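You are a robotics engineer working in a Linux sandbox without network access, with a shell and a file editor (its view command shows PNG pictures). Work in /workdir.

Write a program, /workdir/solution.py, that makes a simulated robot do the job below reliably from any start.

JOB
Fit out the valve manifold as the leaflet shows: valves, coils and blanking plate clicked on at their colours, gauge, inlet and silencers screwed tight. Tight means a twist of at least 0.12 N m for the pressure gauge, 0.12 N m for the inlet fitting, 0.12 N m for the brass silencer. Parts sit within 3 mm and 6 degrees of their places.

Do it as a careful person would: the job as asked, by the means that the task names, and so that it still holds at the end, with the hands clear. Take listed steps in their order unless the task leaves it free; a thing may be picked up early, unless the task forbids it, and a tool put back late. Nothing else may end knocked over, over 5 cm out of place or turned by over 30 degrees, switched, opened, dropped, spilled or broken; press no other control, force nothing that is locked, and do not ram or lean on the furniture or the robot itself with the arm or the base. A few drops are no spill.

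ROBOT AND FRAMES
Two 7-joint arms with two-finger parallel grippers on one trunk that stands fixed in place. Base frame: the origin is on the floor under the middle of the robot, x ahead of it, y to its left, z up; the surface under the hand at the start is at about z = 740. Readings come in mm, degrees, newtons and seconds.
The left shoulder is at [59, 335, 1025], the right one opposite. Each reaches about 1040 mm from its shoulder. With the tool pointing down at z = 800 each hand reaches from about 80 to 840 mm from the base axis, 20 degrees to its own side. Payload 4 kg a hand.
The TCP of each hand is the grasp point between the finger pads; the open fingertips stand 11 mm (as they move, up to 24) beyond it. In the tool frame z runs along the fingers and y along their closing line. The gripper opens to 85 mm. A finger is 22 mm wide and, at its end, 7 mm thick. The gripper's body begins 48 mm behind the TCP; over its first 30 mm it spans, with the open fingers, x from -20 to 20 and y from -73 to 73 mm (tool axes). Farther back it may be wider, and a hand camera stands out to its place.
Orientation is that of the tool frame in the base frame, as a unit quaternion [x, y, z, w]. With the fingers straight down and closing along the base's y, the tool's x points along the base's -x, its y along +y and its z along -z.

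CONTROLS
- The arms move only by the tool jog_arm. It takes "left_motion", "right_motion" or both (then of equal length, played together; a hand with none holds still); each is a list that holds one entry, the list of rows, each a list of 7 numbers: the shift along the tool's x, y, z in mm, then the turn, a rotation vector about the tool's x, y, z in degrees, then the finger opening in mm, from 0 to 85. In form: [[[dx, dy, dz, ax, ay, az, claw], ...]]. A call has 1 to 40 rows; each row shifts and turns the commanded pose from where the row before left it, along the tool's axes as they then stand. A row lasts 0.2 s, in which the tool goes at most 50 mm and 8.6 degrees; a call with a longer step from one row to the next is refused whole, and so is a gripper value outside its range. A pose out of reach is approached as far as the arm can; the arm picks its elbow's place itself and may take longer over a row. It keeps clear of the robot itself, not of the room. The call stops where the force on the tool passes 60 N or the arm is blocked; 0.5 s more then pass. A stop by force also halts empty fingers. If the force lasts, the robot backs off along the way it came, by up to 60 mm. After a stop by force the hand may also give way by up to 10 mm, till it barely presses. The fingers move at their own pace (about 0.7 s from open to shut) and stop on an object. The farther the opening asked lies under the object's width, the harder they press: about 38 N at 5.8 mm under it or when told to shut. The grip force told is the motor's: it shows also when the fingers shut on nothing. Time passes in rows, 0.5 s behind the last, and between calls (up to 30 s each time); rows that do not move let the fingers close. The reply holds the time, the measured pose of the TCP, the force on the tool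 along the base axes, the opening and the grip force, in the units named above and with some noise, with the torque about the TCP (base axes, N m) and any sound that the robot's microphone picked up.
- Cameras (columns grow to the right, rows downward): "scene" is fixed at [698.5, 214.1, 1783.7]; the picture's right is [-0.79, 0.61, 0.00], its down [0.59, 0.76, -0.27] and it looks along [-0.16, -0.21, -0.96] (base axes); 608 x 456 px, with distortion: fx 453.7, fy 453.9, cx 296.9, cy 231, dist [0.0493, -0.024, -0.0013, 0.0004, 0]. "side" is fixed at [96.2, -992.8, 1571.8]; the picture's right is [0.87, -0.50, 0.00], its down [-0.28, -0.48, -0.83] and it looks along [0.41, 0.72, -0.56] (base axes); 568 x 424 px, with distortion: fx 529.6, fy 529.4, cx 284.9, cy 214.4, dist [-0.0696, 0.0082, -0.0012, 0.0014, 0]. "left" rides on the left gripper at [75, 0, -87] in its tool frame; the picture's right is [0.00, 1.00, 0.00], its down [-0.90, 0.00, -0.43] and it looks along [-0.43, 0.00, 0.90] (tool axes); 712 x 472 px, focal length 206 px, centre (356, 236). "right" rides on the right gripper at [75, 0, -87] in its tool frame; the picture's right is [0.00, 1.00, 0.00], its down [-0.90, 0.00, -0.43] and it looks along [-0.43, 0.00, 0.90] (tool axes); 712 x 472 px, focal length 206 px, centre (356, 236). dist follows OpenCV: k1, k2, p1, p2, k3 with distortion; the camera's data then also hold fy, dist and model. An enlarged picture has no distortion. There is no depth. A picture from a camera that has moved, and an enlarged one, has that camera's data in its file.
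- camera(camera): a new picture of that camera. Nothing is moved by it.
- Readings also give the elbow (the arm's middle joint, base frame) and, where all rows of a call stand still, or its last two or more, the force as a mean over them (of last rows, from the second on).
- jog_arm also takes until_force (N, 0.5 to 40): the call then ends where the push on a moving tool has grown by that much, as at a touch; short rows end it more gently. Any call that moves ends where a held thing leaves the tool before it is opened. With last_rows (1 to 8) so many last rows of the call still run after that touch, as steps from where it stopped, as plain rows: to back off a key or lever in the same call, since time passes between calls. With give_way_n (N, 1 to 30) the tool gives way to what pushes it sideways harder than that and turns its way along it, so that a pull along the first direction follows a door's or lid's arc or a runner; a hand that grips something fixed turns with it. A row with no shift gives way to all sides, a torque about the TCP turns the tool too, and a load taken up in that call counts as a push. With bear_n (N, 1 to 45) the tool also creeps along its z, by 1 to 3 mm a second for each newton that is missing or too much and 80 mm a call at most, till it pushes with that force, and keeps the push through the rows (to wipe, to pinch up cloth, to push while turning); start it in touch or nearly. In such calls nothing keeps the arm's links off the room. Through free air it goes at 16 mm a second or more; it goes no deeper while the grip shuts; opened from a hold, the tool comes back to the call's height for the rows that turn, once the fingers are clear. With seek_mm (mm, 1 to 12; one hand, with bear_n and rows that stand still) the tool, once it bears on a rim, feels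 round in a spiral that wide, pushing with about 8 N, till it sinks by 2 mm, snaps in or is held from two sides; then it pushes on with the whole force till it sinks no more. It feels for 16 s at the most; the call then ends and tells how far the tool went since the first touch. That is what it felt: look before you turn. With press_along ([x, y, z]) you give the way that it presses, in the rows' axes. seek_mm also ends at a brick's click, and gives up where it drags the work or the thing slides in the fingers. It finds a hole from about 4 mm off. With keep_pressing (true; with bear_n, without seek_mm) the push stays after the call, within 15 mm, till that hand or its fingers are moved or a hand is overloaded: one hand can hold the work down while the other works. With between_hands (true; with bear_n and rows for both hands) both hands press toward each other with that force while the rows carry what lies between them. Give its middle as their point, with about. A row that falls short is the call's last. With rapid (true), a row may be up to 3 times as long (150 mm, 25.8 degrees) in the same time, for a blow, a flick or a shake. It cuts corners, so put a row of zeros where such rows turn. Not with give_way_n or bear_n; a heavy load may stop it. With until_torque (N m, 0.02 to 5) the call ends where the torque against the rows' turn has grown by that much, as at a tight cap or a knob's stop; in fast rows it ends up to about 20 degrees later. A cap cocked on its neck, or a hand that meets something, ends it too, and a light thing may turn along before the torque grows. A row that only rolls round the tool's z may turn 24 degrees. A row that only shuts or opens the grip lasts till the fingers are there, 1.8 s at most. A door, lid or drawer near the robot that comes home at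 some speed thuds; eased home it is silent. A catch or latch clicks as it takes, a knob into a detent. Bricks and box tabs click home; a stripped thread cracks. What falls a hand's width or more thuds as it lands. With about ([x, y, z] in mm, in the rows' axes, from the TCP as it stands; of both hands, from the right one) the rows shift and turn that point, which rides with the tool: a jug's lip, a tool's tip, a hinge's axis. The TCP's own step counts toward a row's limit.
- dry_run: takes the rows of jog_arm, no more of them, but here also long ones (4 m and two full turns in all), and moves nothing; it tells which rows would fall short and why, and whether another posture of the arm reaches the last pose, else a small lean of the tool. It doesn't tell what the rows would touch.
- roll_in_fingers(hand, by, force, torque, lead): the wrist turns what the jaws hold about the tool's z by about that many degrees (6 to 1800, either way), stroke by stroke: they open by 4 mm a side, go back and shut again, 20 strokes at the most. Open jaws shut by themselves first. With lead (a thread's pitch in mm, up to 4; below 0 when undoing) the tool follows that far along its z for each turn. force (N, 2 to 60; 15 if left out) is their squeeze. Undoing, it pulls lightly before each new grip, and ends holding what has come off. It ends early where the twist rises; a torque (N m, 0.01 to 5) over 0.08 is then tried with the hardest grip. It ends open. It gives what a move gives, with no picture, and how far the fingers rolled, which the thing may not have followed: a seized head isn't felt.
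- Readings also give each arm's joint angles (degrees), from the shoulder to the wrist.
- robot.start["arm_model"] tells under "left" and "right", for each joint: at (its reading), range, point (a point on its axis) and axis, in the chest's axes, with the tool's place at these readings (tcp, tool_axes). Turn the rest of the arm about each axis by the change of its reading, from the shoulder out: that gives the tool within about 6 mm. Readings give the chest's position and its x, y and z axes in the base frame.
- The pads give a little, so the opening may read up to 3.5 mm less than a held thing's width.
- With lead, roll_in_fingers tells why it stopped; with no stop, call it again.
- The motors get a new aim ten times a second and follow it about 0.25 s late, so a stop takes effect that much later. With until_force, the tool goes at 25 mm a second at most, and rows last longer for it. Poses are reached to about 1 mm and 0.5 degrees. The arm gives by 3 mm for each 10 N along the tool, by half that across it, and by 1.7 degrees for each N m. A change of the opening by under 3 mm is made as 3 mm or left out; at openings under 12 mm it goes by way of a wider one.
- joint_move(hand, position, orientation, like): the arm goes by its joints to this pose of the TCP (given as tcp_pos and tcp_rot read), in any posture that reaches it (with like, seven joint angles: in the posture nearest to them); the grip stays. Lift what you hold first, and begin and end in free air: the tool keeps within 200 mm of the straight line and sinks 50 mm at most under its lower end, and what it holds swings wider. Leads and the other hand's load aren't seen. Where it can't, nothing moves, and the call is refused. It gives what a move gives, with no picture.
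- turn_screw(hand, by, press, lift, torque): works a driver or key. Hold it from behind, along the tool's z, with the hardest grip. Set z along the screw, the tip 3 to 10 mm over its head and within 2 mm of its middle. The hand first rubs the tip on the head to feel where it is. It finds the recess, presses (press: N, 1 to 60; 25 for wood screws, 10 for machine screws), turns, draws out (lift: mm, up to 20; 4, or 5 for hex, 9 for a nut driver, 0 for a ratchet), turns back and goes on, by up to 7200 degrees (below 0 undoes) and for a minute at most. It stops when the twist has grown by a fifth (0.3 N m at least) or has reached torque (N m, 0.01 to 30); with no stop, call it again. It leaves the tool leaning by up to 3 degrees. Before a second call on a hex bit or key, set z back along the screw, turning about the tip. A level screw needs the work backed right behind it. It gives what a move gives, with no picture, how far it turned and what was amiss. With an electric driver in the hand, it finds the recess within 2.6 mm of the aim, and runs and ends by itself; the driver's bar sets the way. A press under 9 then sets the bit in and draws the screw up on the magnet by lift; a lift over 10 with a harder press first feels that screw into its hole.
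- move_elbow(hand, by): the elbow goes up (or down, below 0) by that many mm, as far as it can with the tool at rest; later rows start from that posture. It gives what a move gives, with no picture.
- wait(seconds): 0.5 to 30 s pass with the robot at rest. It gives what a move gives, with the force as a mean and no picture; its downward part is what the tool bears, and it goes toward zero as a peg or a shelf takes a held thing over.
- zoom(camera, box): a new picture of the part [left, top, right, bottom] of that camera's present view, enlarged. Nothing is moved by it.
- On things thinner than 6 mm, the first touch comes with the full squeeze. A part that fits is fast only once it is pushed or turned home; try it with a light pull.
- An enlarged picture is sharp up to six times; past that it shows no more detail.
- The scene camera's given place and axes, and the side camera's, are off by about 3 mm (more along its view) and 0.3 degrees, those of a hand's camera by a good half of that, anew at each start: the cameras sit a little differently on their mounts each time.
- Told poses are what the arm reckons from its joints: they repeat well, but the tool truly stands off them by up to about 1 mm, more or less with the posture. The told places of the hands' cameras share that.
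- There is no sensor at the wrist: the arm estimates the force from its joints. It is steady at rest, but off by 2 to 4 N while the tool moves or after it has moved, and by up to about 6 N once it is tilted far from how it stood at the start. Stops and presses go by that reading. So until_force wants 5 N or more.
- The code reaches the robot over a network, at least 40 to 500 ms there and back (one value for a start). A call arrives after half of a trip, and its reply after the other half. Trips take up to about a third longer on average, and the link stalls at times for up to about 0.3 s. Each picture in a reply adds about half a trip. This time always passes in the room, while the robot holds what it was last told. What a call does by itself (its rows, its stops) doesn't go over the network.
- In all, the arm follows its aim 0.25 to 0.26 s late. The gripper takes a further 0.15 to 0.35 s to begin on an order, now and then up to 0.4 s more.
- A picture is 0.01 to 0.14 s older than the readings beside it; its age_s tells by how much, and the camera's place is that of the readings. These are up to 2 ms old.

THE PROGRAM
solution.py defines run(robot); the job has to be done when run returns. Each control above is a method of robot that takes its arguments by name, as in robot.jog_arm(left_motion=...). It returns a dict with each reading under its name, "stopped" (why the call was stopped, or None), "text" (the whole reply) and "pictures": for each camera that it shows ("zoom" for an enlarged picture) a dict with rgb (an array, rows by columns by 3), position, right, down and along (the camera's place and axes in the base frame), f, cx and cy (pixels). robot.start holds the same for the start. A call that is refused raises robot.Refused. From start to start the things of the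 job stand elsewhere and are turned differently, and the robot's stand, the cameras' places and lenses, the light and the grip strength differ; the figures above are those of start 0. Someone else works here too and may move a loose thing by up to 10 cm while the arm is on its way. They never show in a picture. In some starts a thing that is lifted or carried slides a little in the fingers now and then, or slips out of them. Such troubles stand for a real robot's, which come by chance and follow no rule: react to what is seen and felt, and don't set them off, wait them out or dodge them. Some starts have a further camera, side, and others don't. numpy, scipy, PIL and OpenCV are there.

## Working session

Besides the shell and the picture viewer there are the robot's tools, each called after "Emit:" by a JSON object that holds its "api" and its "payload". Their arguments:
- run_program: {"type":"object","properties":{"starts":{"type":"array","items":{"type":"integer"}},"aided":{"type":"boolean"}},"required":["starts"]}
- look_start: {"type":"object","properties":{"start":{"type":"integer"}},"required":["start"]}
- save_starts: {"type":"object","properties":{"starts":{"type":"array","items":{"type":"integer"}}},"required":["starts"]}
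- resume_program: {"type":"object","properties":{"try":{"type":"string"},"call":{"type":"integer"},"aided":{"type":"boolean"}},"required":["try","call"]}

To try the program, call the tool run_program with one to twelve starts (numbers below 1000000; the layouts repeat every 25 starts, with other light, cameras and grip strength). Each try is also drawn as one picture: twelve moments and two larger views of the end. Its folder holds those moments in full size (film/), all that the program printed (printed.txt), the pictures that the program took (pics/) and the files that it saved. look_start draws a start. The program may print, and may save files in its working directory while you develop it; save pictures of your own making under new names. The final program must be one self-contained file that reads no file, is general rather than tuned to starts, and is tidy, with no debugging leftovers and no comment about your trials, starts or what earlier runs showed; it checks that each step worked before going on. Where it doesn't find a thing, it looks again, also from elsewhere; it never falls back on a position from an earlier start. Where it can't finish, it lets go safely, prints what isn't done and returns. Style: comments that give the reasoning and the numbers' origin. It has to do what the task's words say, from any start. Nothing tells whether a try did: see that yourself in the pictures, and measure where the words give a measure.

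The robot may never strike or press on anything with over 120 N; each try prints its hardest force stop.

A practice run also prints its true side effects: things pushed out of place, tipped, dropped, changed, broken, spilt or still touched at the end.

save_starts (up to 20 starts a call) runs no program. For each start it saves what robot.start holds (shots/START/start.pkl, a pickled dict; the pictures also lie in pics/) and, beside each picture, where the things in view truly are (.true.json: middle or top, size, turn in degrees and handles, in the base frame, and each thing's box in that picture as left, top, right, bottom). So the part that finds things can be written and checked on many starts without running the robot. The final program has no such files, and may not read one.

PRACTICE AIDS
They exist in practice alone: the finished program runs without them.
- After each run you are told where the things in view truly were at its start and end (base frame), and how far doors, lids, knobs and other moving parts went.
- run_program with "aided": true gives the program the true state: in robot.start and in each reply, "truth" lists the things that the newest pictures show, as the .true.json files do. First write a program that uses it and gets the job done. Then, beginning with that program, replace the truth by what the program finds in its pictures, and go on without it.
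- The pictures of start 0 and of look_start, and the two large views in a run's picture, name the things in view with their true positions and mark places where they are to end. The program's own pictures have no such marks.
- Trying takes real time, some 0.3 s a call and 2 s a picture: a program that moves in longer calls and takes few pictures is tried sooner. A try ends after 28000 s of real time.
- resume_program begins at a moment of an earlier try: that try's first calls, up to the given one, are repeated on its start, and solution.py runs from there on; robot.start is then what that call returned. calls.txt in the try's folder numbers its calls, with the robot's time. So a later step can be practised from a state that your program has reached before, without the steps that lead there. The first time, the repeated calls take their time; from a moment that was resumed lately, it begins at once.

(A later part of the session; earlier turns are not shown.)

```bash
cd /workdir && sed -n 1,420p solution.py
```

```text
"""Fit out the valve manifold.

Each part is found in the hand cameras' pictures by matching a small solid model, carried to its
seat (by way of a free spot on the table where it has to be turned or handed over), and then
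screwed tight or pressed until it clicks. Lengths are in mm, angles in degrees, forces in N.
"""
from collections import Counter, namedtuple
from contextlib import contextmanager, suppress
from dataclasses import dataclass, field
from functools import cache
from itertools import product

import cv2
import numpy as np
from scipy.spatial.distance import cdist
from scipy.spatial.transform import Rotation

X, Y, Z = np.eye(3)
inv, norm = np.linalg.inv, np.linalg.norm


class Setback(Exception):
    """A step did not work out; the hand is empty and the step may be tried again."""
    tries = 1       # how many of a part's tries it uses up


class Impasse(Setback):
    """A setback that another try is unlikely to mend."""
    tries = 5


# ------------------------------------------------------------------ poses, as 4 x 4 matrices

def unit(v):
    return np.asarray(v, float) / norm(v, axis=-1, keepdims=True)


def pose(axes=np.eye(3), place=(0, 0, 0)):
    matrix = np.eye(4)
    matrix[:3, :3], matrix[:3, 3] = axes, place
    return matrix


def shift(*by):
    return pose(place=np.ravel(by))


def turn(vector):
    return pose(Rotation.from_rotvec(vector, degrees=True).as_matrix())


def turn_of(matrix):
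    return Rotation.from_matrix(matrix[..., :3, :3]).as_rotvec(degrees=True)


def swing(source, target):
    """The shortest turn that takes one direction to another."""
    return pose(Rotation.align_vectors([target], [source])[0].as_matrix())


def about(point, motion):
    return shift(point) @ motion @ shift(-np.asarray(point))


def apply(matrix, points):
    return np.asarray(points, float) @ matrix[:3, :3].T + matrix[:3, 3]


def ball(centre, radius):
    """Six points that span a ball."""
    return centre + radius * np.r_[np.eye(3), -np.eye(3)]


def gap(a, b):
    """Distance and angle between two poses."""
    return norm(a[:3, 3] - b[:3, 3]), norm(turn_of(inv(a) @ b))


# ------------------------------------------------------------------ what things look like

# Mean and spread of (log red/green, log blue/green, log brightness), all taken relative to the
# table top, which cancels a camera's colour cast. Sampled from hand-camera pictures.
COLOURS = {
    "table": ((0.00, 0.00, -0.10), (0.02, 0.02, 0.22)),
    "grey": ((0.05, -0.03, -0.12), (0.03, 0.03, 0.28)),
    "white": ((0.08, -0.08, 0.18), (0.03, 0.03, 0.20)),
    "dial": ((0.06, -0.06, 0.00), (0.035, 0.03, 0.32)),        # white that may face away from the light
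    "dark": ((0.05, -0.01, -0.55), (0.03, 0.03, 0.17)),
    "black": ((0.03, -0.01, -1.05), (0.05, 0.05, 0.22)),
    "gloss": ((0.04, -0.01, -0.80), (0.04, 0.04, 0.33)),      # black that the light may turn grey
    "red": ((1.03, 0.00, 0.00), (0.20, 0.05, 0.30)),
    "yellow": ((0.26, -1.12, 0.10), (0.04, 0.22, 0.30)),
    "green": ((-0.63, -0.43, -0.36), (0.15, 0.10, 0.25)),
    "blue": ((-0.23, 0.43, -0.40), (0.12, 0.09, 0.40)),
    "brass": ((0.20, -0.48, -0.15), (0.045, 0.10, 0.30)),
    "shaded brass": ((0.18, -0.30, -0.68), (0.05, 0.08, 0.33)),
    "brown": ((0.31, -0.52, -0.38), (0.035, 0.07, 0.17)),
    "steel": ((0.05, -0.03, -0.45), (0.03, 0.03, 0.50)),
    "mirror": ((0.00, 0.00, 0.00), (9.00, 9.00, 9.00)),       # may show any colour
}
INDEX = {name: i for i, name in enumerate(COLOURS)}


def oblong(length, width, bevel=0.0):
    corners = [(length / 2 - bevel, width / 2), (length / 2, width / 2 - bevel)]
    return np.vstack([np.multiply(corners, signs) for signs in product((1, -1), repeat=2)])


def disc(diameter, corners=24):
    angles = np.arange(corners) * 2 * np.pi / corners
    return np.c_[np.cos(angles), np.sin(angles)] * diameter / 2


def hexagon(flats):
    return disc(flats / np.cos(np.pi / 6), 6)


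def solid(colour, section, bottom, top, at=(0, 0), taper=1.0, bevel=0.0):
    """A convex prism along z, as its colour and its corners."""
    inset = 1 - bevel / np.abs(section).max(0)
    rings = [(bottom, inset), (bottom + bevel, 1), (top - bevel, taper), (top, taper * inset)]
    return INDEX[colour], np.unique(np.vstack(
        [np.c_[section * scale + at, np.full(len(section), z)] for z, scale in rings]), axis=0)


@dataclass
class Grip:
    """A line through a part along which the pads can close on it."""
    point: tuple
    axis: np.ndarray
    width: float
    cost: float = 0.0
    depths: tuple = (6, 4, 2)     # how far the fingertips may pass the line, best first
    asides: tuple = (0, 4, -4)    # how far off the pads' middle the line may be


@dataclass(eq=False)
class Shape:
    key: str                      # the colour by which the thing is first spotted
    solids: list
    steady: tuple = (-Z,)         # what may point down when we put it on the table
    other: tuple = ()             # what else may point down after a fall
    sides: int = 1                # how many turns about z look alike
    grips: tuple = ()

    def __post_init__(self):
        self.corners = np.vstack([corners for _, corners in self.solids])
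        self.height = self.corners[:, 2].max()
        self.middle = Z * self.height / 2
        self.radius = norm(self.corners - self.middle, axis=1).max()
        # Points all through it, about 4 mm apart: on the lines between the corners of each solid.
        shares = np.linspace(0, 1, 17)[:, None, None, None]
        points = np.vstack([(corners[::3] * shares + corners[:, None] * (1 - shares)).reshape(-1, 3)
                            for _, corners in self.solids]) if self.grips else self.corners
        self.points = points[np.unique(np.rint(points / 4), axis=0, return_index=True)[1]]
        self.rests = []
        for down in (*self.steady, *self.other):
            laid = swing(down, -Z) @ shift(-self.middle)
            self.rests.append(shift(0, 0, -apply(laid, self.corners)[:, 2].min()) @ laid)


# All sizes were measured in enlarged pictures. A part's origin is under its foot, z is up as
# mounted, and x points to the back of the manifold. A hexagon has its corners along x.
ROUND = 24
PINS = ((-18, 10), (8, 7))        # x and diameter; being unlike, they key valves and plate
STUD = solid("brass", disc(12.7), 0, 9, bevel=1.2)
BY_THE_STUD = Grip((0, 0, 4.5), X, 12.7, cost=0.7, depths=(5, 3), asides=(8, -8))
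FOOTPRINT = oblong(64, 22, bevel=0.6)
SOCKETS = [solid("dark", disc(size + 2), 0, 0, (x, 0)) for x, size in PINS]
FLAT = (6, 3, 0, -2)              # on a flat face the tips need not reach the middle

SILENCER = Shape(
    "brown", [STUD, solid("brass", hexagon(21), 9, 21, bevel=0.7),
              solid("brown", disc(18.8), 21, 43, taper=0.8, bevel=0.7)],
    steady=[unit((0, -1, 0.14))], other=[-Z, Z], sides=6,
    grips=[Grip((0, 0, 16), X, 24.2), Grip((0, 0, 16), Y, 21),
           Grip((0, 0, 34), X, 16.6, cost=0.5),
           Grip((0, 0, 21.5), Z, 43, cost=0.6), BY_THE_STUD])
INLET = Shape(
    "blue", [STUD, solid("steel", hexagon(22), 9, 25, bevel=0.7), solid("mirror", hexagon(20.6), 25, 25),
             solid("blue", disc(18), 25, 33, bevel=0.7)],
    steady=[-Y], other=[-Z, Z], sides=6,
    grips=[Grip((0, 0, 17), X, 25.4), Grip((0, 0, 17), Y, 22), Grip((0, 0, 16.5), Z, 33, cost=0.6),
           BY_THE_STUD])
GAUGE = Shape(
    "black", [STUD, solid("brass", disc(18), 9, 19), solid("black", disc(40), 19, 39, bevel=1.3),
              solid("dial", disc(36.5), 39, 39)],
    steady=[-Z, -Y, Z], other=[unit((0, -1, -0.7))], sides=ROUND,
    grips=[Grip((0, 0, 29), X, 40), Grip((0, 0, 19.5), Z, 39, cost=0.7, asides=(0, 7, -7))])
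PLATE = Shape(
    "black", [solid("black", FOOTPRINT, 0, 16, bevel=0.6),
              solid("white", oblong(10.5, 16.5), 16, 16, (-24, 0))],
    steady=[-Z, Y, -Y, Z],
    grips=[Grip((0, 0, 8), X, 64, depths=FLAT[1:]), Grip((0, 0, 8), Y, 22, 0.1, FLAT[1:]),
           Grip((0, 0, 8), Z, 16, 0.1, FLAT[1:])])


def valve(colour):
    return Shape(
        colour, [solid("grey", FOOTPRINT, 0, 24, bevel=0.5), solid(colour, FOOTPRINT, 24, 30, bevel=0.5),
                 *(solid("blue", disc(10.2), 30, 35, (x, 0), bevel=0.5) for x in (-23, -10)),
                 solid("mirror", disc(9), 30, 56.7, (17, 0)),
                 solid("steel", disc(9), 56.7, 58, (17, 0), taper=0.7), *SOCKETS],
        steady=[-Z, Y, -Y], other=[X, -X],
        grips=[Grip((0, 0, 17), X, 64, depths=FLAT), Grip((0, 0, 17), Y, 22, 0.05, FLAT),
               Grip((-14, 0, 17.5), Z, 35, cost=0.4)])


def coil(colour):
    return Shape(
        colour, [solid("gloss", disc(24), 0, 14, bevel=0.5), solid(colour, disc(24), 14, 26, bevel=0.5)],
        steady=[-Z, -Y, Z], sides=ROUND,
        grips=[Grip((0, 0, 15), X, 24), Grip((0, 0, 13), Z, 26, cost=0.5, asides=(0, 7, -7))])


# The manifold's origin is on the table under its middle; x points back and y to the left.
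DECK = 28
STATIONS = {"red": 30, "yellow": -10, "green": -50, "black": -90}
PORTS = {"inlet": (0, 155), "gauge": (0, 95), "rear": (26, -148), "front": (-26, -148)}
MANIFOLD = Shape("red", [
    solid("grey", oblong(95, 360), 0, DECK, bevel=1.2),
    *(solid("grey", oblong(24, 22), 0, 4, (0, y)) for y in (-191, 191)),
    *(solid("grey", disc(8), 4, 7, (0, y)) for y in (-191, 191)),
    *(solid("dark", disc(15.4), DECK, DECK, at) for at in PORTS.values()),
    *(solid(colour, oblong(11, 22), DECK, DECK, (-40.5, y)) for colour, y in STATIONS.items()),
    *(solid("brass", disc(size), DECK - 1.2, DECK + 7.8, (x, y), bevel=1.2)
      for y in STATIONS.values() for x, size in PINS)])
HOLDER_HOLES = list(product((35, -35), (31, -31)))
HOLDER = Shape("dark", [
    solid("dark", oblong(110, 100), 0, 16.5),
    *(solid("dark", oblong(24, 22), 0, 4, (0, y)) for y in (-61, 61)),
    *(solid("grey", disc(8), 4, 7, (0, y)) for y in (-61, 61)),
    *(solid("black", disc(15), 16.5, 16.5, at) for at in HOLDER_HOLES)])


def tip(opening):
    """How far the fingertips stand beyond the TCP: they swing on links 57 mm long."""
    return np.sqrt(57.15 ** 2 - (opening / 2 - 4.9) ** 2) - 32.2


def pads(opening):
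    """The two pads in the tool frame: 22 x 37 x 7.5 with the front corners rounded."""
    rounding = 5.0
    face = [(side * (11 - rounding + rounding * np.cos(a)), rounding * (np.sin(a) - 1))
            for side in (1, -1) for a in np.radians(range(0, 91, 15))] + [(11, -37), (-11, -37)]
    return Shape("black", [
        (INDEX["black"], np.array([(x, side * (opening / 2 + y), tip(opening) + z)
                                   for x, z in face for y in (0, 7.5)])) for side in (1, -1)])


def hand_boxes(width, opening):
    """Boxes (tool frame, lowest and highest corner) round the hand as it shuts from `opening`.

    The first four are the fingers; sizes are from the robot's data and from pictures of the hand.
    """
    front, knuckle, inner, outer = tip(width), tip(opening) - 38, width / 2, opening / 2
    pairs = [((-11, inner, front - 6.5), (11, outer + 7.5, front)),
             ((-11, inner, knuckle), (11, outer + 13.5, front - 6.5)),
             ((-19, inner + 2, -48), (19, outer + 33, knuckle))]
    boxes = [np.sort(np.multiply(box, (1, side, 1)), axis=0) for box in pairs for side in (1, -1)]
    return boxes + [np.array(box) for box in (
        ((-20, -75, -100), (20, 75, -48)),        # links
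        ((-57, -15, -130), (98, 15, -87)),        # camera and connector
        ((-46, -46, -330), (46, 46, -100)))]      # wrist


def hand_shape(opening):
    """What of the hand can be in its own camera's way."""
    return Shape("black", [(INDEX["black"], np.array(list(product(*box.T))))
                           for box in hand_boxes(opening, opening)[:7]])


# ------------------------------------------------------------------ seeing

class Picture:
    """A picture, its camera, and how well each pixel suits each of the COLOURS."""

    def __init__(self, rgb, eye, focal, centre, tint):
        self.rgb, self.eye, self.focal, self.centre, self.tint = rgb, eye, focal, centre, tint
        self.smooth = cv2.GaussianBlur(rgb.astype(np.float32), (0, 0), 0.8)
        # The offset keeps the grain of black things from reading as colour.
        logs = np.log((self.smooth + 20) / (tint + 20)).astype(np.float32)
        bright = logs.max(2)
        # The table or the manifold always fills the brighter part of a picture.
        self.features = np.dstack([logs[..., 0] - logs[..., 1], logs[..., 2] - logs[..., 1],
                                   bright - np.percentile(bright[::4, ::4], 75)])
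        misfit = [np.square((self.features - np.float32(mean)) / np.float32(spread)).sum(2)
                  for mean, spread in COLOURS.values()]
        self.suits = 1 / (1 + np.square(np.array(misfit) / 6))
        self.suits[INDEX["brass"]] = self.suits[[INDEX["brass"], INDEX["shaded brass"]]].max(0)

    def shrunk(self, by):
        size = np.maximum(np.rint(np.array(self.rgb.shape[1::-1]) * by), 1).astype(int)
        rgb = cv2.resize(self.rgb, size, interpolation=cv2.INTER_AREA)
        return Picture(rgb, self.eye, self.focal * by, (self.centre + 0.5) * by - 0.5, self.tint)

    def project(self, points):
        local = (points - self.eye[:3, 3]) @ self.eye[:3, :3]
        return self.centre + self.focal * local[..., :2] / np.maximum(local[..., 2:], 1.0)

    def on_level(self, pixels, height):
        slopes = (np.asarray(pixels, float) - self.centre) / self.focal
        rays = slopes @ self.eye[:3, :2].T + self.eye[:3, 2]
        return self.eye[:3, 3] + rays * (height - self.eye[2, 3]) / np.minimum(rays[..., 2:], -0.05)

    def scale(self, point):
        """Pixels to the mm at that point."""
        return self.focal / max((point - self.eye[:3, 3]) @ self.eye[:3, 2], 1.0)

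    def shows(self, points, margin=0):
        pixels = self.project(points)
        return ((pixels >= margin) & (pixels <= np.array(self.rgb.shape[1::-1]) - 1 - margin)).all(-1)

    def outlines(self, shape, place):
        """Colour, corners and pixels of each solid's outline, from the hindmost to the foremost."""
        level = apply(inv(place), self.eye[:3, 3])[2]
        found = []
        for colour, corners in shape.solids:
            low, high = corners[:, 2].min(), corners[:, 2].max()
            points = apply(place, corners)
            pixels = self.project(points)
            hull = cv2.convexHull(pixels.astype(np.float32), returnPoints=False)[:, 0]
            depth = max(low - level, level - high, 0), abs(level - (low + high) / 2)
            found.append((depth, colour, points[hull], pixels[hull]))
        return [entry[1:] for entry in sorted(found, key=lambda entry: entry[0], reverse=True)]

    def paint(self, bodies):
        """The colour that each pixel would have if only these (shape, pose) pairs were there."""
        canvas = np.zeros(self.rgb.shape[:2], np.uint8)
        for shape, place in bodies:
            for colour, _, pixels in self.outlines(shape, place):
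                fill(canvas, pixels, colour)
        return canvas


def fill(canvas, polygon, value):
    cv2.fillConvexPoly(canvas, np.rint(np.clip(polygon, -3e4, 3e4) * 8).astype(np.int32), value, shift=3)


def sample(image, pixels, method=cv2.INTER_LINEAR):
    return cv2.remap(image, pixels.astype(np.float32), None, method, borderMode=cv2.BORDER_REPLICATE)


def evidence(picture, known):
    """Per colour and pixel: how much better that colour explains the pixel than what is known."""
    logs = np.log(picture.suits + 0.03)
    explained = np.take_along_axis(logs, picture.paint(known)[None].astype(int), 0)[0]
    return logs - np.maximum(explained, logs[INDEX["table"]])


def match(picture, gains, shape, poses, reach):
    """Slide each pose's drawing by up to `reach` mm; give (score in mm2, pose), best first."""
    scale = picture.scale(apply(poses[0], shape.middle))
    centre = picture.project(apply(poses[0], shape.middle))
    extent = max(abs(picture.project(apply(place, shape.corners)) - centre).max() for place in poses)
    half, slide = int(min(extent, 200)) + 2, int(reach * scale) + 1
    corner = np.rint(centre).astype(int) - half
    size = 2 * (half + slide)
    move = np.c_[np.eye(2), slide - corner]
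    windows = {colour: cv2.warpAffine(gains[colour], move, (size, size)) for colour, _ in shape.solids}
    results = []
    for place in poses:
        drawing = np.zeros((2 * half, 2 * half), np.uint8)
        for colour, _, pixels in picture.outlines(shape, place):
            fill(drawing, pixels - corner, colour)
        scores = sum(cv2.matchTemplate(window, np.float32(drawing == colour), cv2.TM_CCORR)
                     for colour, window in windows.items())
        _, score, _, best = cv2.minMaxLoc(scores)
        middle = apply(place, shape.middle)
        moved = picture.on_level(picture.project(middle) + best - slide, middle[2])
        results.append((score / scale ** 2, shift(moved - middle) @ place))
    return sorted(results, key=lambda result: -result[0])


def edge_points(picture, shape, place, hidden):
    """Points on the visible outlines, their outward normals, and the colours on either side."""
    outlines = picture.outlines(shape, place)
    owners = np.zeros(picture.rgb.shape[:2], np.uint8)
    spacing = max(4.0, picture.scale(apply(place, shape.middle)))
    points, normals, numbers = [], [], []
    for number, (_, corners, pixels) in enumerate(outlines, 1):
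        fill(owners, pixels, number)
        sides = np.roll(pixels, -1, 0) - pixels
        ends = np.r_[0, np.cumsum(norm(sides, axis=1))]
        steps = np.interp(np.arange(spacing / 2, min(ends[-1], 2e4), spacing), ends, range(len(ends)))
        side, share = steps.astype(int), (steps % 1)[:, None]
        points.append(corners[side] * (1 - share) + np.roll(corners, -1, 0)[side] * share)
        normals.append(unit(sides[side, ::-1] * (1, -1)))
        numbers.append(np.full(len(side), number))
    points, normals, numbers = map(np.concatenate, (points, normals, numbers))
    pixels = picture.project(points)
    colours = np.array([INDEX["table"]] + [colour for colour, _, _ in outlines])
    inner, outer = (sample(owners, (pixels + by * normals)[None], cv2.INTER_NEAREST)[0] for by in (-2, 2.5))
    keep = ((inner == numbers) & (outer < numbers) & (colours[inner] != colours[outer])
            & picture.shows(points, 4) & (sample(hidden, pixels[None], cv2.INTER_NEAREST)[0] == 0))
    return points[keep], normals[keep], colours[inner[keep]], colours[outer[keep]]


def find_edges(picture, points, normals, inner, outer, window):
    """Along each normal, the offset in pixels and the strength of the likeliest edge."""
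    offsets = np.arange(-int(window) - 4, int(window) + 5)
    line = picture.project(points)[:, None] + offsets[:, None] * normals[:, None]
    profile = np.sqrt(sample(picture.smooth, line) + 20)
    slope = norm(np.gradient(profile, axis=1), axis=2)
    suits = np.array([sample(layer, line) for layer in picture.suits])
    rows = np.arange(len(points))
    inside = suits[inner, rows]
    # Beyond the thing, or in a mirror, there may be anything: it is enough that its own colour ends.
    mirror, table = INDEX["mirror"], INDEX["table"]
    ended = (1 - inside * (inner != mirror)[:, None]) * np.isin(outer, (table, mirror))[:, None]
    outside = np.maximum(suits[outer, rows] * (outer != mirror)[:, None], ended)
    sides = np.roll(inside, 3, 1) * np.roll(outside, -3, 1)
    peaks = (slope >= np.roll(slope, 1, 1)) & (slope >= np.roll(slope, -1, 1)) & (abs(offsets) <= window + 1)
    strength = np.tanh(slope / 0.25) * np.sqrt(sides) * peaks
    best = (strength * np.exp(-np.square(offsets / window) / 2))[:, 1:-1].argmax(1) + 1
    before, at, after = (slope[rows, best + k] for k in (-1, 0, 1))
    between = np.clip((after - before) / (2 * (2 * at - before - after) + 1e-6), -0.5, 0.5)
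    return offsets[best] + between, strength[rows, best]
```

```bash
cd /workdir && sed -n 420,840p solution.py
```

```text
def fit(picture, shape, place, spread, covers=(), axes=np.eye(3), reach=4.0):
    """Pull a pose onto the picture's edges; give it and the share of its outline that was found.

    `spread` tells how far the pose may be off: three shifts and three turns along `axes`.
    `covers` are bodies that may hide the thing.
    """
    hidden = cv2.dilate(picture.paint(covers), np.ones((7, 7), np.uint8))
    stiffness = np.diag(1 / np.square(np.maximum(spread, 1e-3)))
    total, quality = np.zeros(6), 0.0
    for share in (1, 1, 0.6, 0.4, 0.25, 0.15, 0.15):
        points, normals, inner, outer = edge_points(picture, shape, place, hidden)
        if len(points) < 10:
            return place, 0.0
        scale = picture.scale(points.mean(0))
        window = max(reach * share * scale, 2.0)
        offsets, strength = find_edges(picture, points, normals, inner, outer, window)
        middle = apply(place, shape.middle)
        motions = [*axes.T, *(np.radians(np.cross(axis, points - middle)) for axis in axes.T)]
        pixels = picture.project(points)
        slopes = np.array([((picture.project(points + 0.1 * motion) - pixels) * normals).sum(1) / 0.1
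                           for motion in motions]).T
        step = np.zeros(6)
        for _ in range(5):
            misses = offsets - slopes @ step
            weights = strength / (1 + np.square(misses / (0.4 * window))) ** 2
            # Neighbouring points err together, so each counts as good to only 0.5 mm.
            weighted = slopes.T * weights / (0.5 * scale) ** 2
            step = np.linalg.solve(weighted @ slopes + stiffness, weighted @ offsets - stiffness @ total)
        total += step
        place = shift(axes @ step[:3]) @ about(middle, turn(axes @ step[3:])) @ place
        quality = np.mean(strength / (1 + (misses / max(0.5 * scale, 1.0)) ** 4))
    return place, quality


def agreement(picture, shape, place, covers=()):
    """How well, from 0 to 1, the pixels have the colours that the shape would give them."""
    drawing = picture.paint([(shape, place)]) * (picture.paint(covers) == 0)
    areas = [picture.suits[colour][drawing == colour] for colour in np.unique(drawing[drawing > 0])]
    # By the root of its area, so that a small label or collar counts too.
    weights = [np.sqrt(area.size) for area in areas]
    return np.average([area.mean() for area in areas], weights=weights) if areas else 0.0


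Found = namedtuple("Found", "place quality score")
NOT_FOUND = Found(None, 0.0, 0.0)


def judged_fit(picture, shape, place, spread, covers=(), axes=np.eye(3), reach=4.0):
    """A fit, scored by outline and colours together: about 1.2 to 1.8 for the right thing."""
    place, quality = fit(picture, shape, place, spread, covers, axes, reach)
    return Found(place, quality, quality + agreement(picture, shape, place, covers))


def by_label(picture, place, covers, likely):
    """The plate has one outline four ways round. Its label tells which, or else `likely` does."""
    bare = picture.paint(covers) == 0

    def worth(way):
        drawing = picture.paint([(PLATE, way)]) * bare
        label, body = (picture.features[cv2.erode(np.uint8(drawing == INDEX[colour]), None) > 0, 2]
                       for colour in ("white", "black"))
        # Even in the shade the label is twice as bright as the rest; out of sight it says nothing.
        contrast = np.median(label) - np.median(body) - 0.35 if min(len(label), len(body)) > 30 else 0
        return contrast - gap(way, likely)[1] / 1e4

    return max((place @ about(PLATE.middle, turn(180 * axis)) for axis in (0 * X, X, Y, Z)), key=worth)


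def fit_held(picture, shape, tool, held, covers):
    """Fit a part in the fingers. They centre and square it, but it may have slid or pivoted."""
    expected = tool @ held

    def attempt(drop, pivot, spread, reach):
        start = shift(0, 0, -drop) @ tool @ about(Z * 10, turn(Y * pivot)) @ held
        return judged_fit(picture, shape, start, spread, covers, tool[:3, :3], reach)

    def worth(found):
        """Mostly it stays as it was taken, so any change has to earn its place."""
        slid = norm(apply(found.place, shape.middle) - apply(expected, shape.middle))
        return found.score - 0.008 * slid - 0.007 * gap(found.place, expected)[1]

    fits = [attempt(0, 0, (1, 0.5, 1, 1, 2, 1), 3)]
    fits += [attempt(drop, 0, (3, 1, 3, 1, 2, 1), 4) for drop in (0, 4, 8)]
    # A face seen at a graze mirrors the table, and a pivot that hides it would win unduly.
    if max(fits, key=worth).quality < 0.62:
        fits += [attempt(drop, pivot, (4, 1, 4, 2, 15, 2), 5) for drop in (0, 5) for pivot in (0, 12, -12)]
    return max(fits, key=worth)


def blobs(picture, gain, size, most):
    """Pixels at the middles of the strongest patches of a colour, about `size` pixels across."""
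    blurred = cv2.GaussianBlur(np.maximum(gain, 0), (0, 0), size / 3)
    highest = cv2.dilate(blurred, np.ones((int(size) * 2 + 1,) * 2))
    rows, columns = np.nonzero((blurred == highest) & (blurred > 0.4))
    return np.c_[columns, rows][np.argsort(-blurred[rows, columns])[:most]]


def resting_guesses(picture, gains, shape, pixel, level, reach):
    """The likeliest ways for the shape to rest on that level near that pixel, best first."""
    guesses = []
    for rest in shape.rests:
        height = apply(rest, shape.middle)[2]
        spot = picture.on_level(pixel, level + height) - Z * height
        upright = abs(rest[2, 2]) > 0.99
        yaws = range(0, 360 // shape.sides if upright else 360, 15 if shape.sides > 1 else 10)
        ranked = match(picture, gains, shape, [shift(spot) @ turn(Z * yaw) @ rest for yaw in yaws], reach)
        # The runner-up is the best of those that point another way.
        guesses += ranked[:1] + [guess for guess in ranked if gap(guess[1], ranked[0][1])[1] > 50][:1]
    return sorted(guesses, key=lambda guess: -guess[0])


def locate(picture, shape, near, relief, levels, covers, last=None):
    """Fit the shape near that point. `levels` are the usual and the odd heights it may rest at."""
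    coarse = picture.shrunk(min(0.9 / picture.scale(near), 1))
    gains, pixel = evidence(coarse, relief.bodies), coarse.project(near)

    def guesses(heights, count):
        found = [guess for level in heights
                 for guess in resting_guesses(coarse, gains, shape, pixel, level, 16)]
        return [place for _, place in sorted(found, key=lambda guess: -guess[0])[:count]]

    def leaning(place):
        for reach in (7, 4, 3):
            place = relief.landed(shape, place, picture.eye[:3, 3])
            found = judged_fit(picture, shape, place, (5, 5, 0.3, 12, 12, 15), covers, reach=reach)
            place = found.place
        return found

    def worth(found):
        """It can't be inside something else, but for a stud in its hole."""
        points = apply(found.place, shape.points)
        return found.score - max(np.mean(relief.at(points, -2) > points[:, 2] + 3) - 0.15, 0)

    # One picture tells little of the height, so the thing is taken to rest on its level.
    starts = ([] if last is None else [last]) + guesses(levels[0], 4)
    best = max((judged_fit(picture, shape, start, (5, 5, 0.5, 0, 0, 15), covers) for start in starts),
               key=worth)
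    # Unless it fits clearly better leaning on something, as it may after a fall.
    tilted = [best.place]
    if best.quality < 0.6 and levels[1]:
        tilted += [about(apply(start, shape.middle), turn(lean)) @ start
                   for start in guesses(levels[0] + levels[1], 6) + starts[:1]
                   for lean in 25 * np.r_[[0 * X, X, -X, Y, -Y]]]
    other = max(map(leaning, tilted), key=worth)
    if worth(other) > worth(best) + 0.1:
        best = other
    if shape is PLATE:
        best = best._replace(place=by_label(picture, best.place, covers, starts[0]))
    return best


def find_manifold(picture, table):
    """The manifold's pose and how well it fits, starting from its red and green patches."""
    gains = evidence(picture, [])
    reds, greens = (picture.on_level(blobs(picture, gains[INDEX[colour]], 8, 8), table + DECK)
                    for colour in ("red", "green"))
    found = [(0.0, np.eye(4))]
    for red, green in product(reds, greens):
        if abs(norm(red - green) - (STATIONS["red"] - STATIONS["green"])) < 10:
            left = unit(red - green)
            place = pose(np.c_[np.cross(left, Z), left, Z], red) @ shift(40.5, -STATIONS["red"], -DECK)
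            for reach in (8, 4):
                place, quality = fit(picture, MANIFOLD, place, (5, 5, 5, 0, 0, 3), reach=reach)
            found.append((quality * agreement(picture, MANIFOLD, place), place))
    return max(found, key=lambda entry: entry[0])


NO_LEAFLET = (np.inf, 0, 0)


def find_leaflet(pictures, manifold):
    """The leaflet's foot and its two sides in the manifold's frame, by its long white streaks."""
    # Laid out in that frame, 2 mm to a cell, the streaks run along the rows.
    cells = np.array([[(x, y, 0.0) for y in range(-400, 400, 2)] for x in range(100, 350, 2)])
    points, white = apply(manifold, cells), np.zeros(cells.shape[:2], np.uint8)
    for picture in pictures:
        paper = np.uint8(picture.suits[INDEX["white"]] > picture.suits[INDEX["table"]] + 0.05)
        laid = sample(paper, picture.project(points), cv2.INTER_NEAREST) * picture.shows(points)
        white |= cv2.morphologyEx(laid, cv2.MORPH_OPEN, np.ones((1, 61), np.uint8), borderValue=0)
    streaks = cells[white > 0]
    if not len(streaks):
        return NO_LEAFLET
    return streaks[:, 0].min(), streaks[:, 1].min(), streaks[:, 1].max()


# ------------------------------------------------------------------ moving an arm

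DOWN = pose(np.c_[-X, Y, -Z])
# The hand camera in the tool frame and its lens, from the robot's data.
LENS = pose(np.c_[Y, (-0.903, 0, -0.43), (-0.43, 0, 0.903)], (75, 0, -87))
FOCAL, FRAME = 206.0, np.array((712, 472))
WIDE = (146, 0, 566, 278)       # the part of the camera's frame that the open fingers leave free
UPPER_ARM, FOREARM, WRIST = 421, 314, 310      # lengths between the joints of the arm model
OPEN = 85
HAND = np.array([corner for box in hand_boxes(0, OPEN) for corner in product(*box.T)])
# Pressing down, the arm gives 1 mm for 1.35 N and is pushed 0.24 mm outward meanwhile.
STIFFNESS, CREEP = 1.35, 0.24


def ramp(value, easy, limit):
    """A cost that is 0 up to `easy`, 1 at `limit`, and endless beyond."""
    share = np.maximum((value - easy) / (limit - easy), 0)
    return np.where(share > 1, np.inf, share ** 2)


class Arm:
    def __init__(self, robot, side):
        self.robot, self.side = robot, side
        self.outward = Y if side == "left" else -Y
        chest = pose(np.transpose(robot.start["chest axes"]), robot.start["chest position"])
        self.shoulder = apply(chest, robot.start["arm_model"][side]["point"][1])
        self.claw = OPEN
        self.tint, self.lens_error, self.calibrated = None, np.zeros(3), False
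        self.clicked = self.popped = False
        self.read(robot.start)

    def read(self, reply):
        def reading(name):
            return np.array(reply[f"{self.side}_{name}"], float)

        self.pose = pose(Rotation.from_quat(reading("tcp_rot")).as_matrix(), reading("tcp_pos"))
        self.force, self.width = reading("contact_force"), float(reading("width"))
        self.elbow, self.joints = reading("elbow"), reading("joint angles")
        self.clicked |= "snap" in str(reply.get("heard"))
        self.popped |= "pop" in str(reply.get("heard"))
        return reply

    def call(self, control, **arguments):
        try:
            return self.read(getattr(self.robot, control)(**arguments))
        except self.robot.Refused as refusal:
            raise Setback(f"{control} was refused: {refusal}") from refusal

    def posture(self, tools):
        """Where elbow and wrist are at these poses: the elbow keeps up and 20 degrees outward."""
        wrist = tools[..., :3, 3] - WRIST * tools[..., :3, 2]
        length = norm(wrist - self.shoulder, axis=-1, keepdims=True)
        ahead, lean = (wrist - self.shoulder) / length, Z + 0.35 * self.outward
        along = (UPPER_ARM ** 2 - FOREARM ** 2 + length ** 2) / (2 * length)
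        aside = unit(lean - ahead * (ahead @ lean)[..., None])
        out = np.sqrt(np.maximum(UPPER_ARM ** 2 - along ** 2, 0))
        return self.shoulder + ahead * along + aside * out, wrist

    def wrist_angles(self, tools):
        """The wrist's bend and its roll about the tool's z, which ends at +-175."""
        elbow, wrist = self.posture(tools)
        forearm, fingers = unit(wrist - elbow), tools[..., :3, 2]
        hinge = np.cross(fingers, forearm) * np.copysign(1, self.joints[5])
        bend = np.arctan2(norm(hinge, axis=-1), (forearm * fingers).sum(-1))
        roll = np.arctan2((hinge * tools[..., :3, 0]).sum(-1), (hinge * tools[..., :3, 1]).sum(-1))
        return np.degrees(bend), np.degrees(roll)

    def strain(self, tools):
        """How near these poses are to the arm's limits; endless where it can't get there."""
        wrist = self.posture(tools)[1]
        length = norm(wrist - self.shoulder, axis=-1)
        bend, roll = self.wrist_angles(tools)
        return (0.5 * ramp(length, 670, 726) + 0.5 * ramp(-length, -380, -300)
                + 0.5 * ramp(bend, 90, 110) + ramp(-bend, -45, -18)     # a straight wrist may flip
                + 0.6 * ramp(abs(roll), 115, 160)
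                + ramp(-wrist[..., 0], -350, -230)                      # clear of the trunk
                + ramp(-wrist @ self.outward, -50, 480))                # and little across it

    def motion(self, poses):
        rows = [[*step[:3, 3].tolist(), *turn_of(step).tolist(), float(self.claw)]
                for step in (inv(a) @ b for a, b in zip(poses, poses[1:]))]
        return {f"{self.side}_motion": [rows]}

    def reaches(self, path):
        try:
            reply = self.robot.dry_run(**self.motion([self.pose, *path]))
        except self.robot.Refused:
            return False
        return not str(reply.get(f"{self.side} hand would fall short")).startswith("row")

    def follow(self, path, pace=45.0, rest=0, **options):
        """Go straight from pose to pose at `pace` mm a row; give the reason if stopped."""
        poses = [self.pose]
        for end in path:
            start = poses[-1]
            distance, angle = gap(start, end)
            count = int(max(distance / pace, angle / 8.0)) + 1      # a row may turn 8.6 degrees
            poses += [shift((end - start)[:3, 3] * t) @ start @ turn(turn_of(inv(start) @ end) * t)
                      for t in np.arange(1, count + 1) / count]
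        poses += poses[-1:] * rest
        for first in range(0, len(poses) - 1, 40):
            reply = self.call("jog_arm", **self.motion(poses[first:first + 41]), **options)
            if self.claw == 0 and "left the tool" in str(reply["stopped"]):
                raise Setback("it slipped out of the fingers")
            if reply["stopped"]:
                return reply["stopped"]
        return None

    def nudge(self, by, **options):
        return self.follow([shift(by) @ self.pose], rest=1, **options)

    def settle(self, target, within=0.6):
        """Go to a pose nearby and take out what the arm falls short."""
        for _ in range(3):
            distance, angle = gap(self.pose, target)
            if distance < within and angle < 0.6:
                break
            # Each move adds a scatter of about 0.4 mm, so a small miss is not made up in full.
            spare = (self.pose - target)[:3, 3] * 0.3 * (distance < 2)
            self.follow([shift(spare) @ target], pace=15, rest=2)

    def feel_down(self, target):
        """Go to a pose below; stop at a touch. Give how far short the tool ended."""
        free = self.force
        for _ in range(2):
            # The force reading drifts as the arm moves, so a stop is not always a touch.
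            if not self.follow([target], pace=5, rest=1, until_force=8) or norm(self.force - free) > 6:
                break
        return self.pose[2, 3] - target[2, 3]

    def grip(self, opening):
        self.claw = min(opening, OPEN)
        if abs(self.claw - self.width) > 1:
            self.follow([self.pose])

    def press(self, force, depth):
        """Push down in short steps until the force, the depth or a click; then let the push go.

        Gives how far down the tool went.
        """
        start, free, ordered = self.pose[:3, 3], self.force, np.zeros(3)
        inward = unit((self.shoulder - start) * (1, 1, 0))
        for _ in range(20):
            load, sunk = self.force - free, start[2] - self.pose[2, 3]
            if load[2] > force - 1 or sunk > depth - 0.3 or self.clicked:
                break
            down = np.clip(min((force - load[2]) / STIFFNESS, depth - sunk), 1.5, 5)
            step = -Z * down
            if load[2] > 5:                 # it bears: keep the push from turning sideways
                step = step + CREEP * down * inward + 0.1 * load * (1, 1, 0)
            ordered += step
            if self.nudge(step):
                return start[2] - self.pose[2, 3]
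        sunk = start[2] - self.pose[2, 3]
        self.nudge(self.pose[:3, 3] - start - ordered)
        return sunk

    def routes(self, target, floor, load):
        """Ways to a place over the target that keep hand and load above `floor`, best first."""
        points = np.vstack([HAND, *load])

        def lifted(tool):
            placed = apply(tool, points)
            return shift(0, 0, max((floor(placed) - placed[:, 2]).max(), 0)) @ tool

        # An orientation is a lean from straight down and a roll. The roll goes the way round
        # that keeps the last joint off its ends; the right arm's joints count the other way.
        start = self.pose
        leans = [turn_of(swing(-Z, tool[:3, 2])) for tool in (start, target)]
        rolls = [turn_of(inv(turn(lean) @ DOWN) @ tool)[2] for lean, tool in zip(leans, (start, target))]
        wanted = self.wrist_angles(target)[1] - self.joints[6] * self.outward[1]
        roll = wanted + (rolls[1] - rolls[0] - wanted + 180) % 360 - 180

        def route(roll, bow):
            count = int(max(gap(start, target)[0] / 90, abs(roll) / 24, norm(leans[1] - leans[0]) / 16)) + 1
            return [lifted(shift(start[:3, 3] * (1 - t) + target[:3, 3] * t)
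                           @ turn(leans[0] * (1 - t) ** bow + leans[1] * t ** bow)
                           @ DOWN @ turn(Z * (rolls[0] + roll * t)))
                    for t in np.linspace(0, 1, count + 1)]

        # With a bow the hand straightens up on the way, which keeps the wrist bent.
        routes = sorted((route(roll, bow) for bow in (1, 2, 3)),
                        key=lambda path: np.minimum(self.strain(np.array(path)), 3).round(1).sum())
        return [*routes, route(roll - 360 * np.sign(roll), 2)]

    def travel(self, target, floor, load=()):
        """Rise, cross, and stop over the target."""
        for strayed in (140, 0):
            # Left to itself the elbow wanders; at the top of its swing it is clear of everything.
            if norm(self.elbow - self.posture(self.pose)[0]) > strayed:
                self.follow(self.routes(target, floor, load)[0][:1])
                self.call("move_elbow", hand=self.side, by=300)
            for path in self.routes(target, floor, load):
                if self.reaches([*path, target]):
                    # Should a load slip, it flies and rolls less far from a slow hand.
                    stopped = self.follow(path, pace=22 if len(load) else 45, rest=1)
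                    if stopped:
                        raise Setback(f"the {self.side} arm was stopped: {stopped}")
                    self.settle(path[-1], within=2)
                    return
        raise Setback(f"the {self.side} arm can't reach the pose")

    def picture(self, points=None):
        """An enlarged picture of those points, or else a wide one."""
        box = WIDE
        if points is not None:
            local = apply(inv(self.pose @ LENS), points)
            pixels = np.clip(FRAME / 2 + FOCAL * local[:, :2] / np.maximum(local[:, 2:], 1), 0, FRAME)
            # Pictures are sharp up to six times.
            size = FRAME * np.clip((np.ptp(pixels, axis=0) / FRAME).max(), 1 / 6, 1)
            corner = np.clip((pixels.min(0) + pixels.max(0) - size) / 2, 0, FRAME - size)
            box = np.rint([*corner, *(corner + size)]).astype(int).tolist()
        shot = self.robot.zoom(camera=self.side, box=list(box))["pictures"]["zoom"]
        rgb = np.ascontiguousarray(shot["rgb"], np.uint8)
        if self.tint is None:       # the first picture is a wide one, and mostly table
            self.tint = np.median(rgb.reshape(-1, 3), axis=0)
        eye = pose(np.c_[shot["right"], shot["down"], shot["along"]],
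                   shot["position"] + self.pose[:3, :3] @ self.lens_error)
        return Picture(rgb, eye, shot["f"], np.array((shot["cx"], shot["cy"])) - 0.5, self.tint)

    def calibrate(self):
        """The camera sits a few mm off its told place; the open pads show by how much."""
        if self.tint is None:
            self.picture()
        shape = pads(self.width)
        picture = self.picture(apply(self.pose, shape.corners * 1.15))
        seen, quality = fit(picture, shape, self.pose, (3, 3, 3, 0, 0, 0), (), self.pose[:3, :3], 5)
        if quality > 0.45:
            self.lens_error, self.calibrated = -(inv(self.pose) @ seen)[:3, 3], True

    def body(self):
        return hand_shape(self.width), self.pose


# ------------------------------------------------------------------ choosing grasps
```

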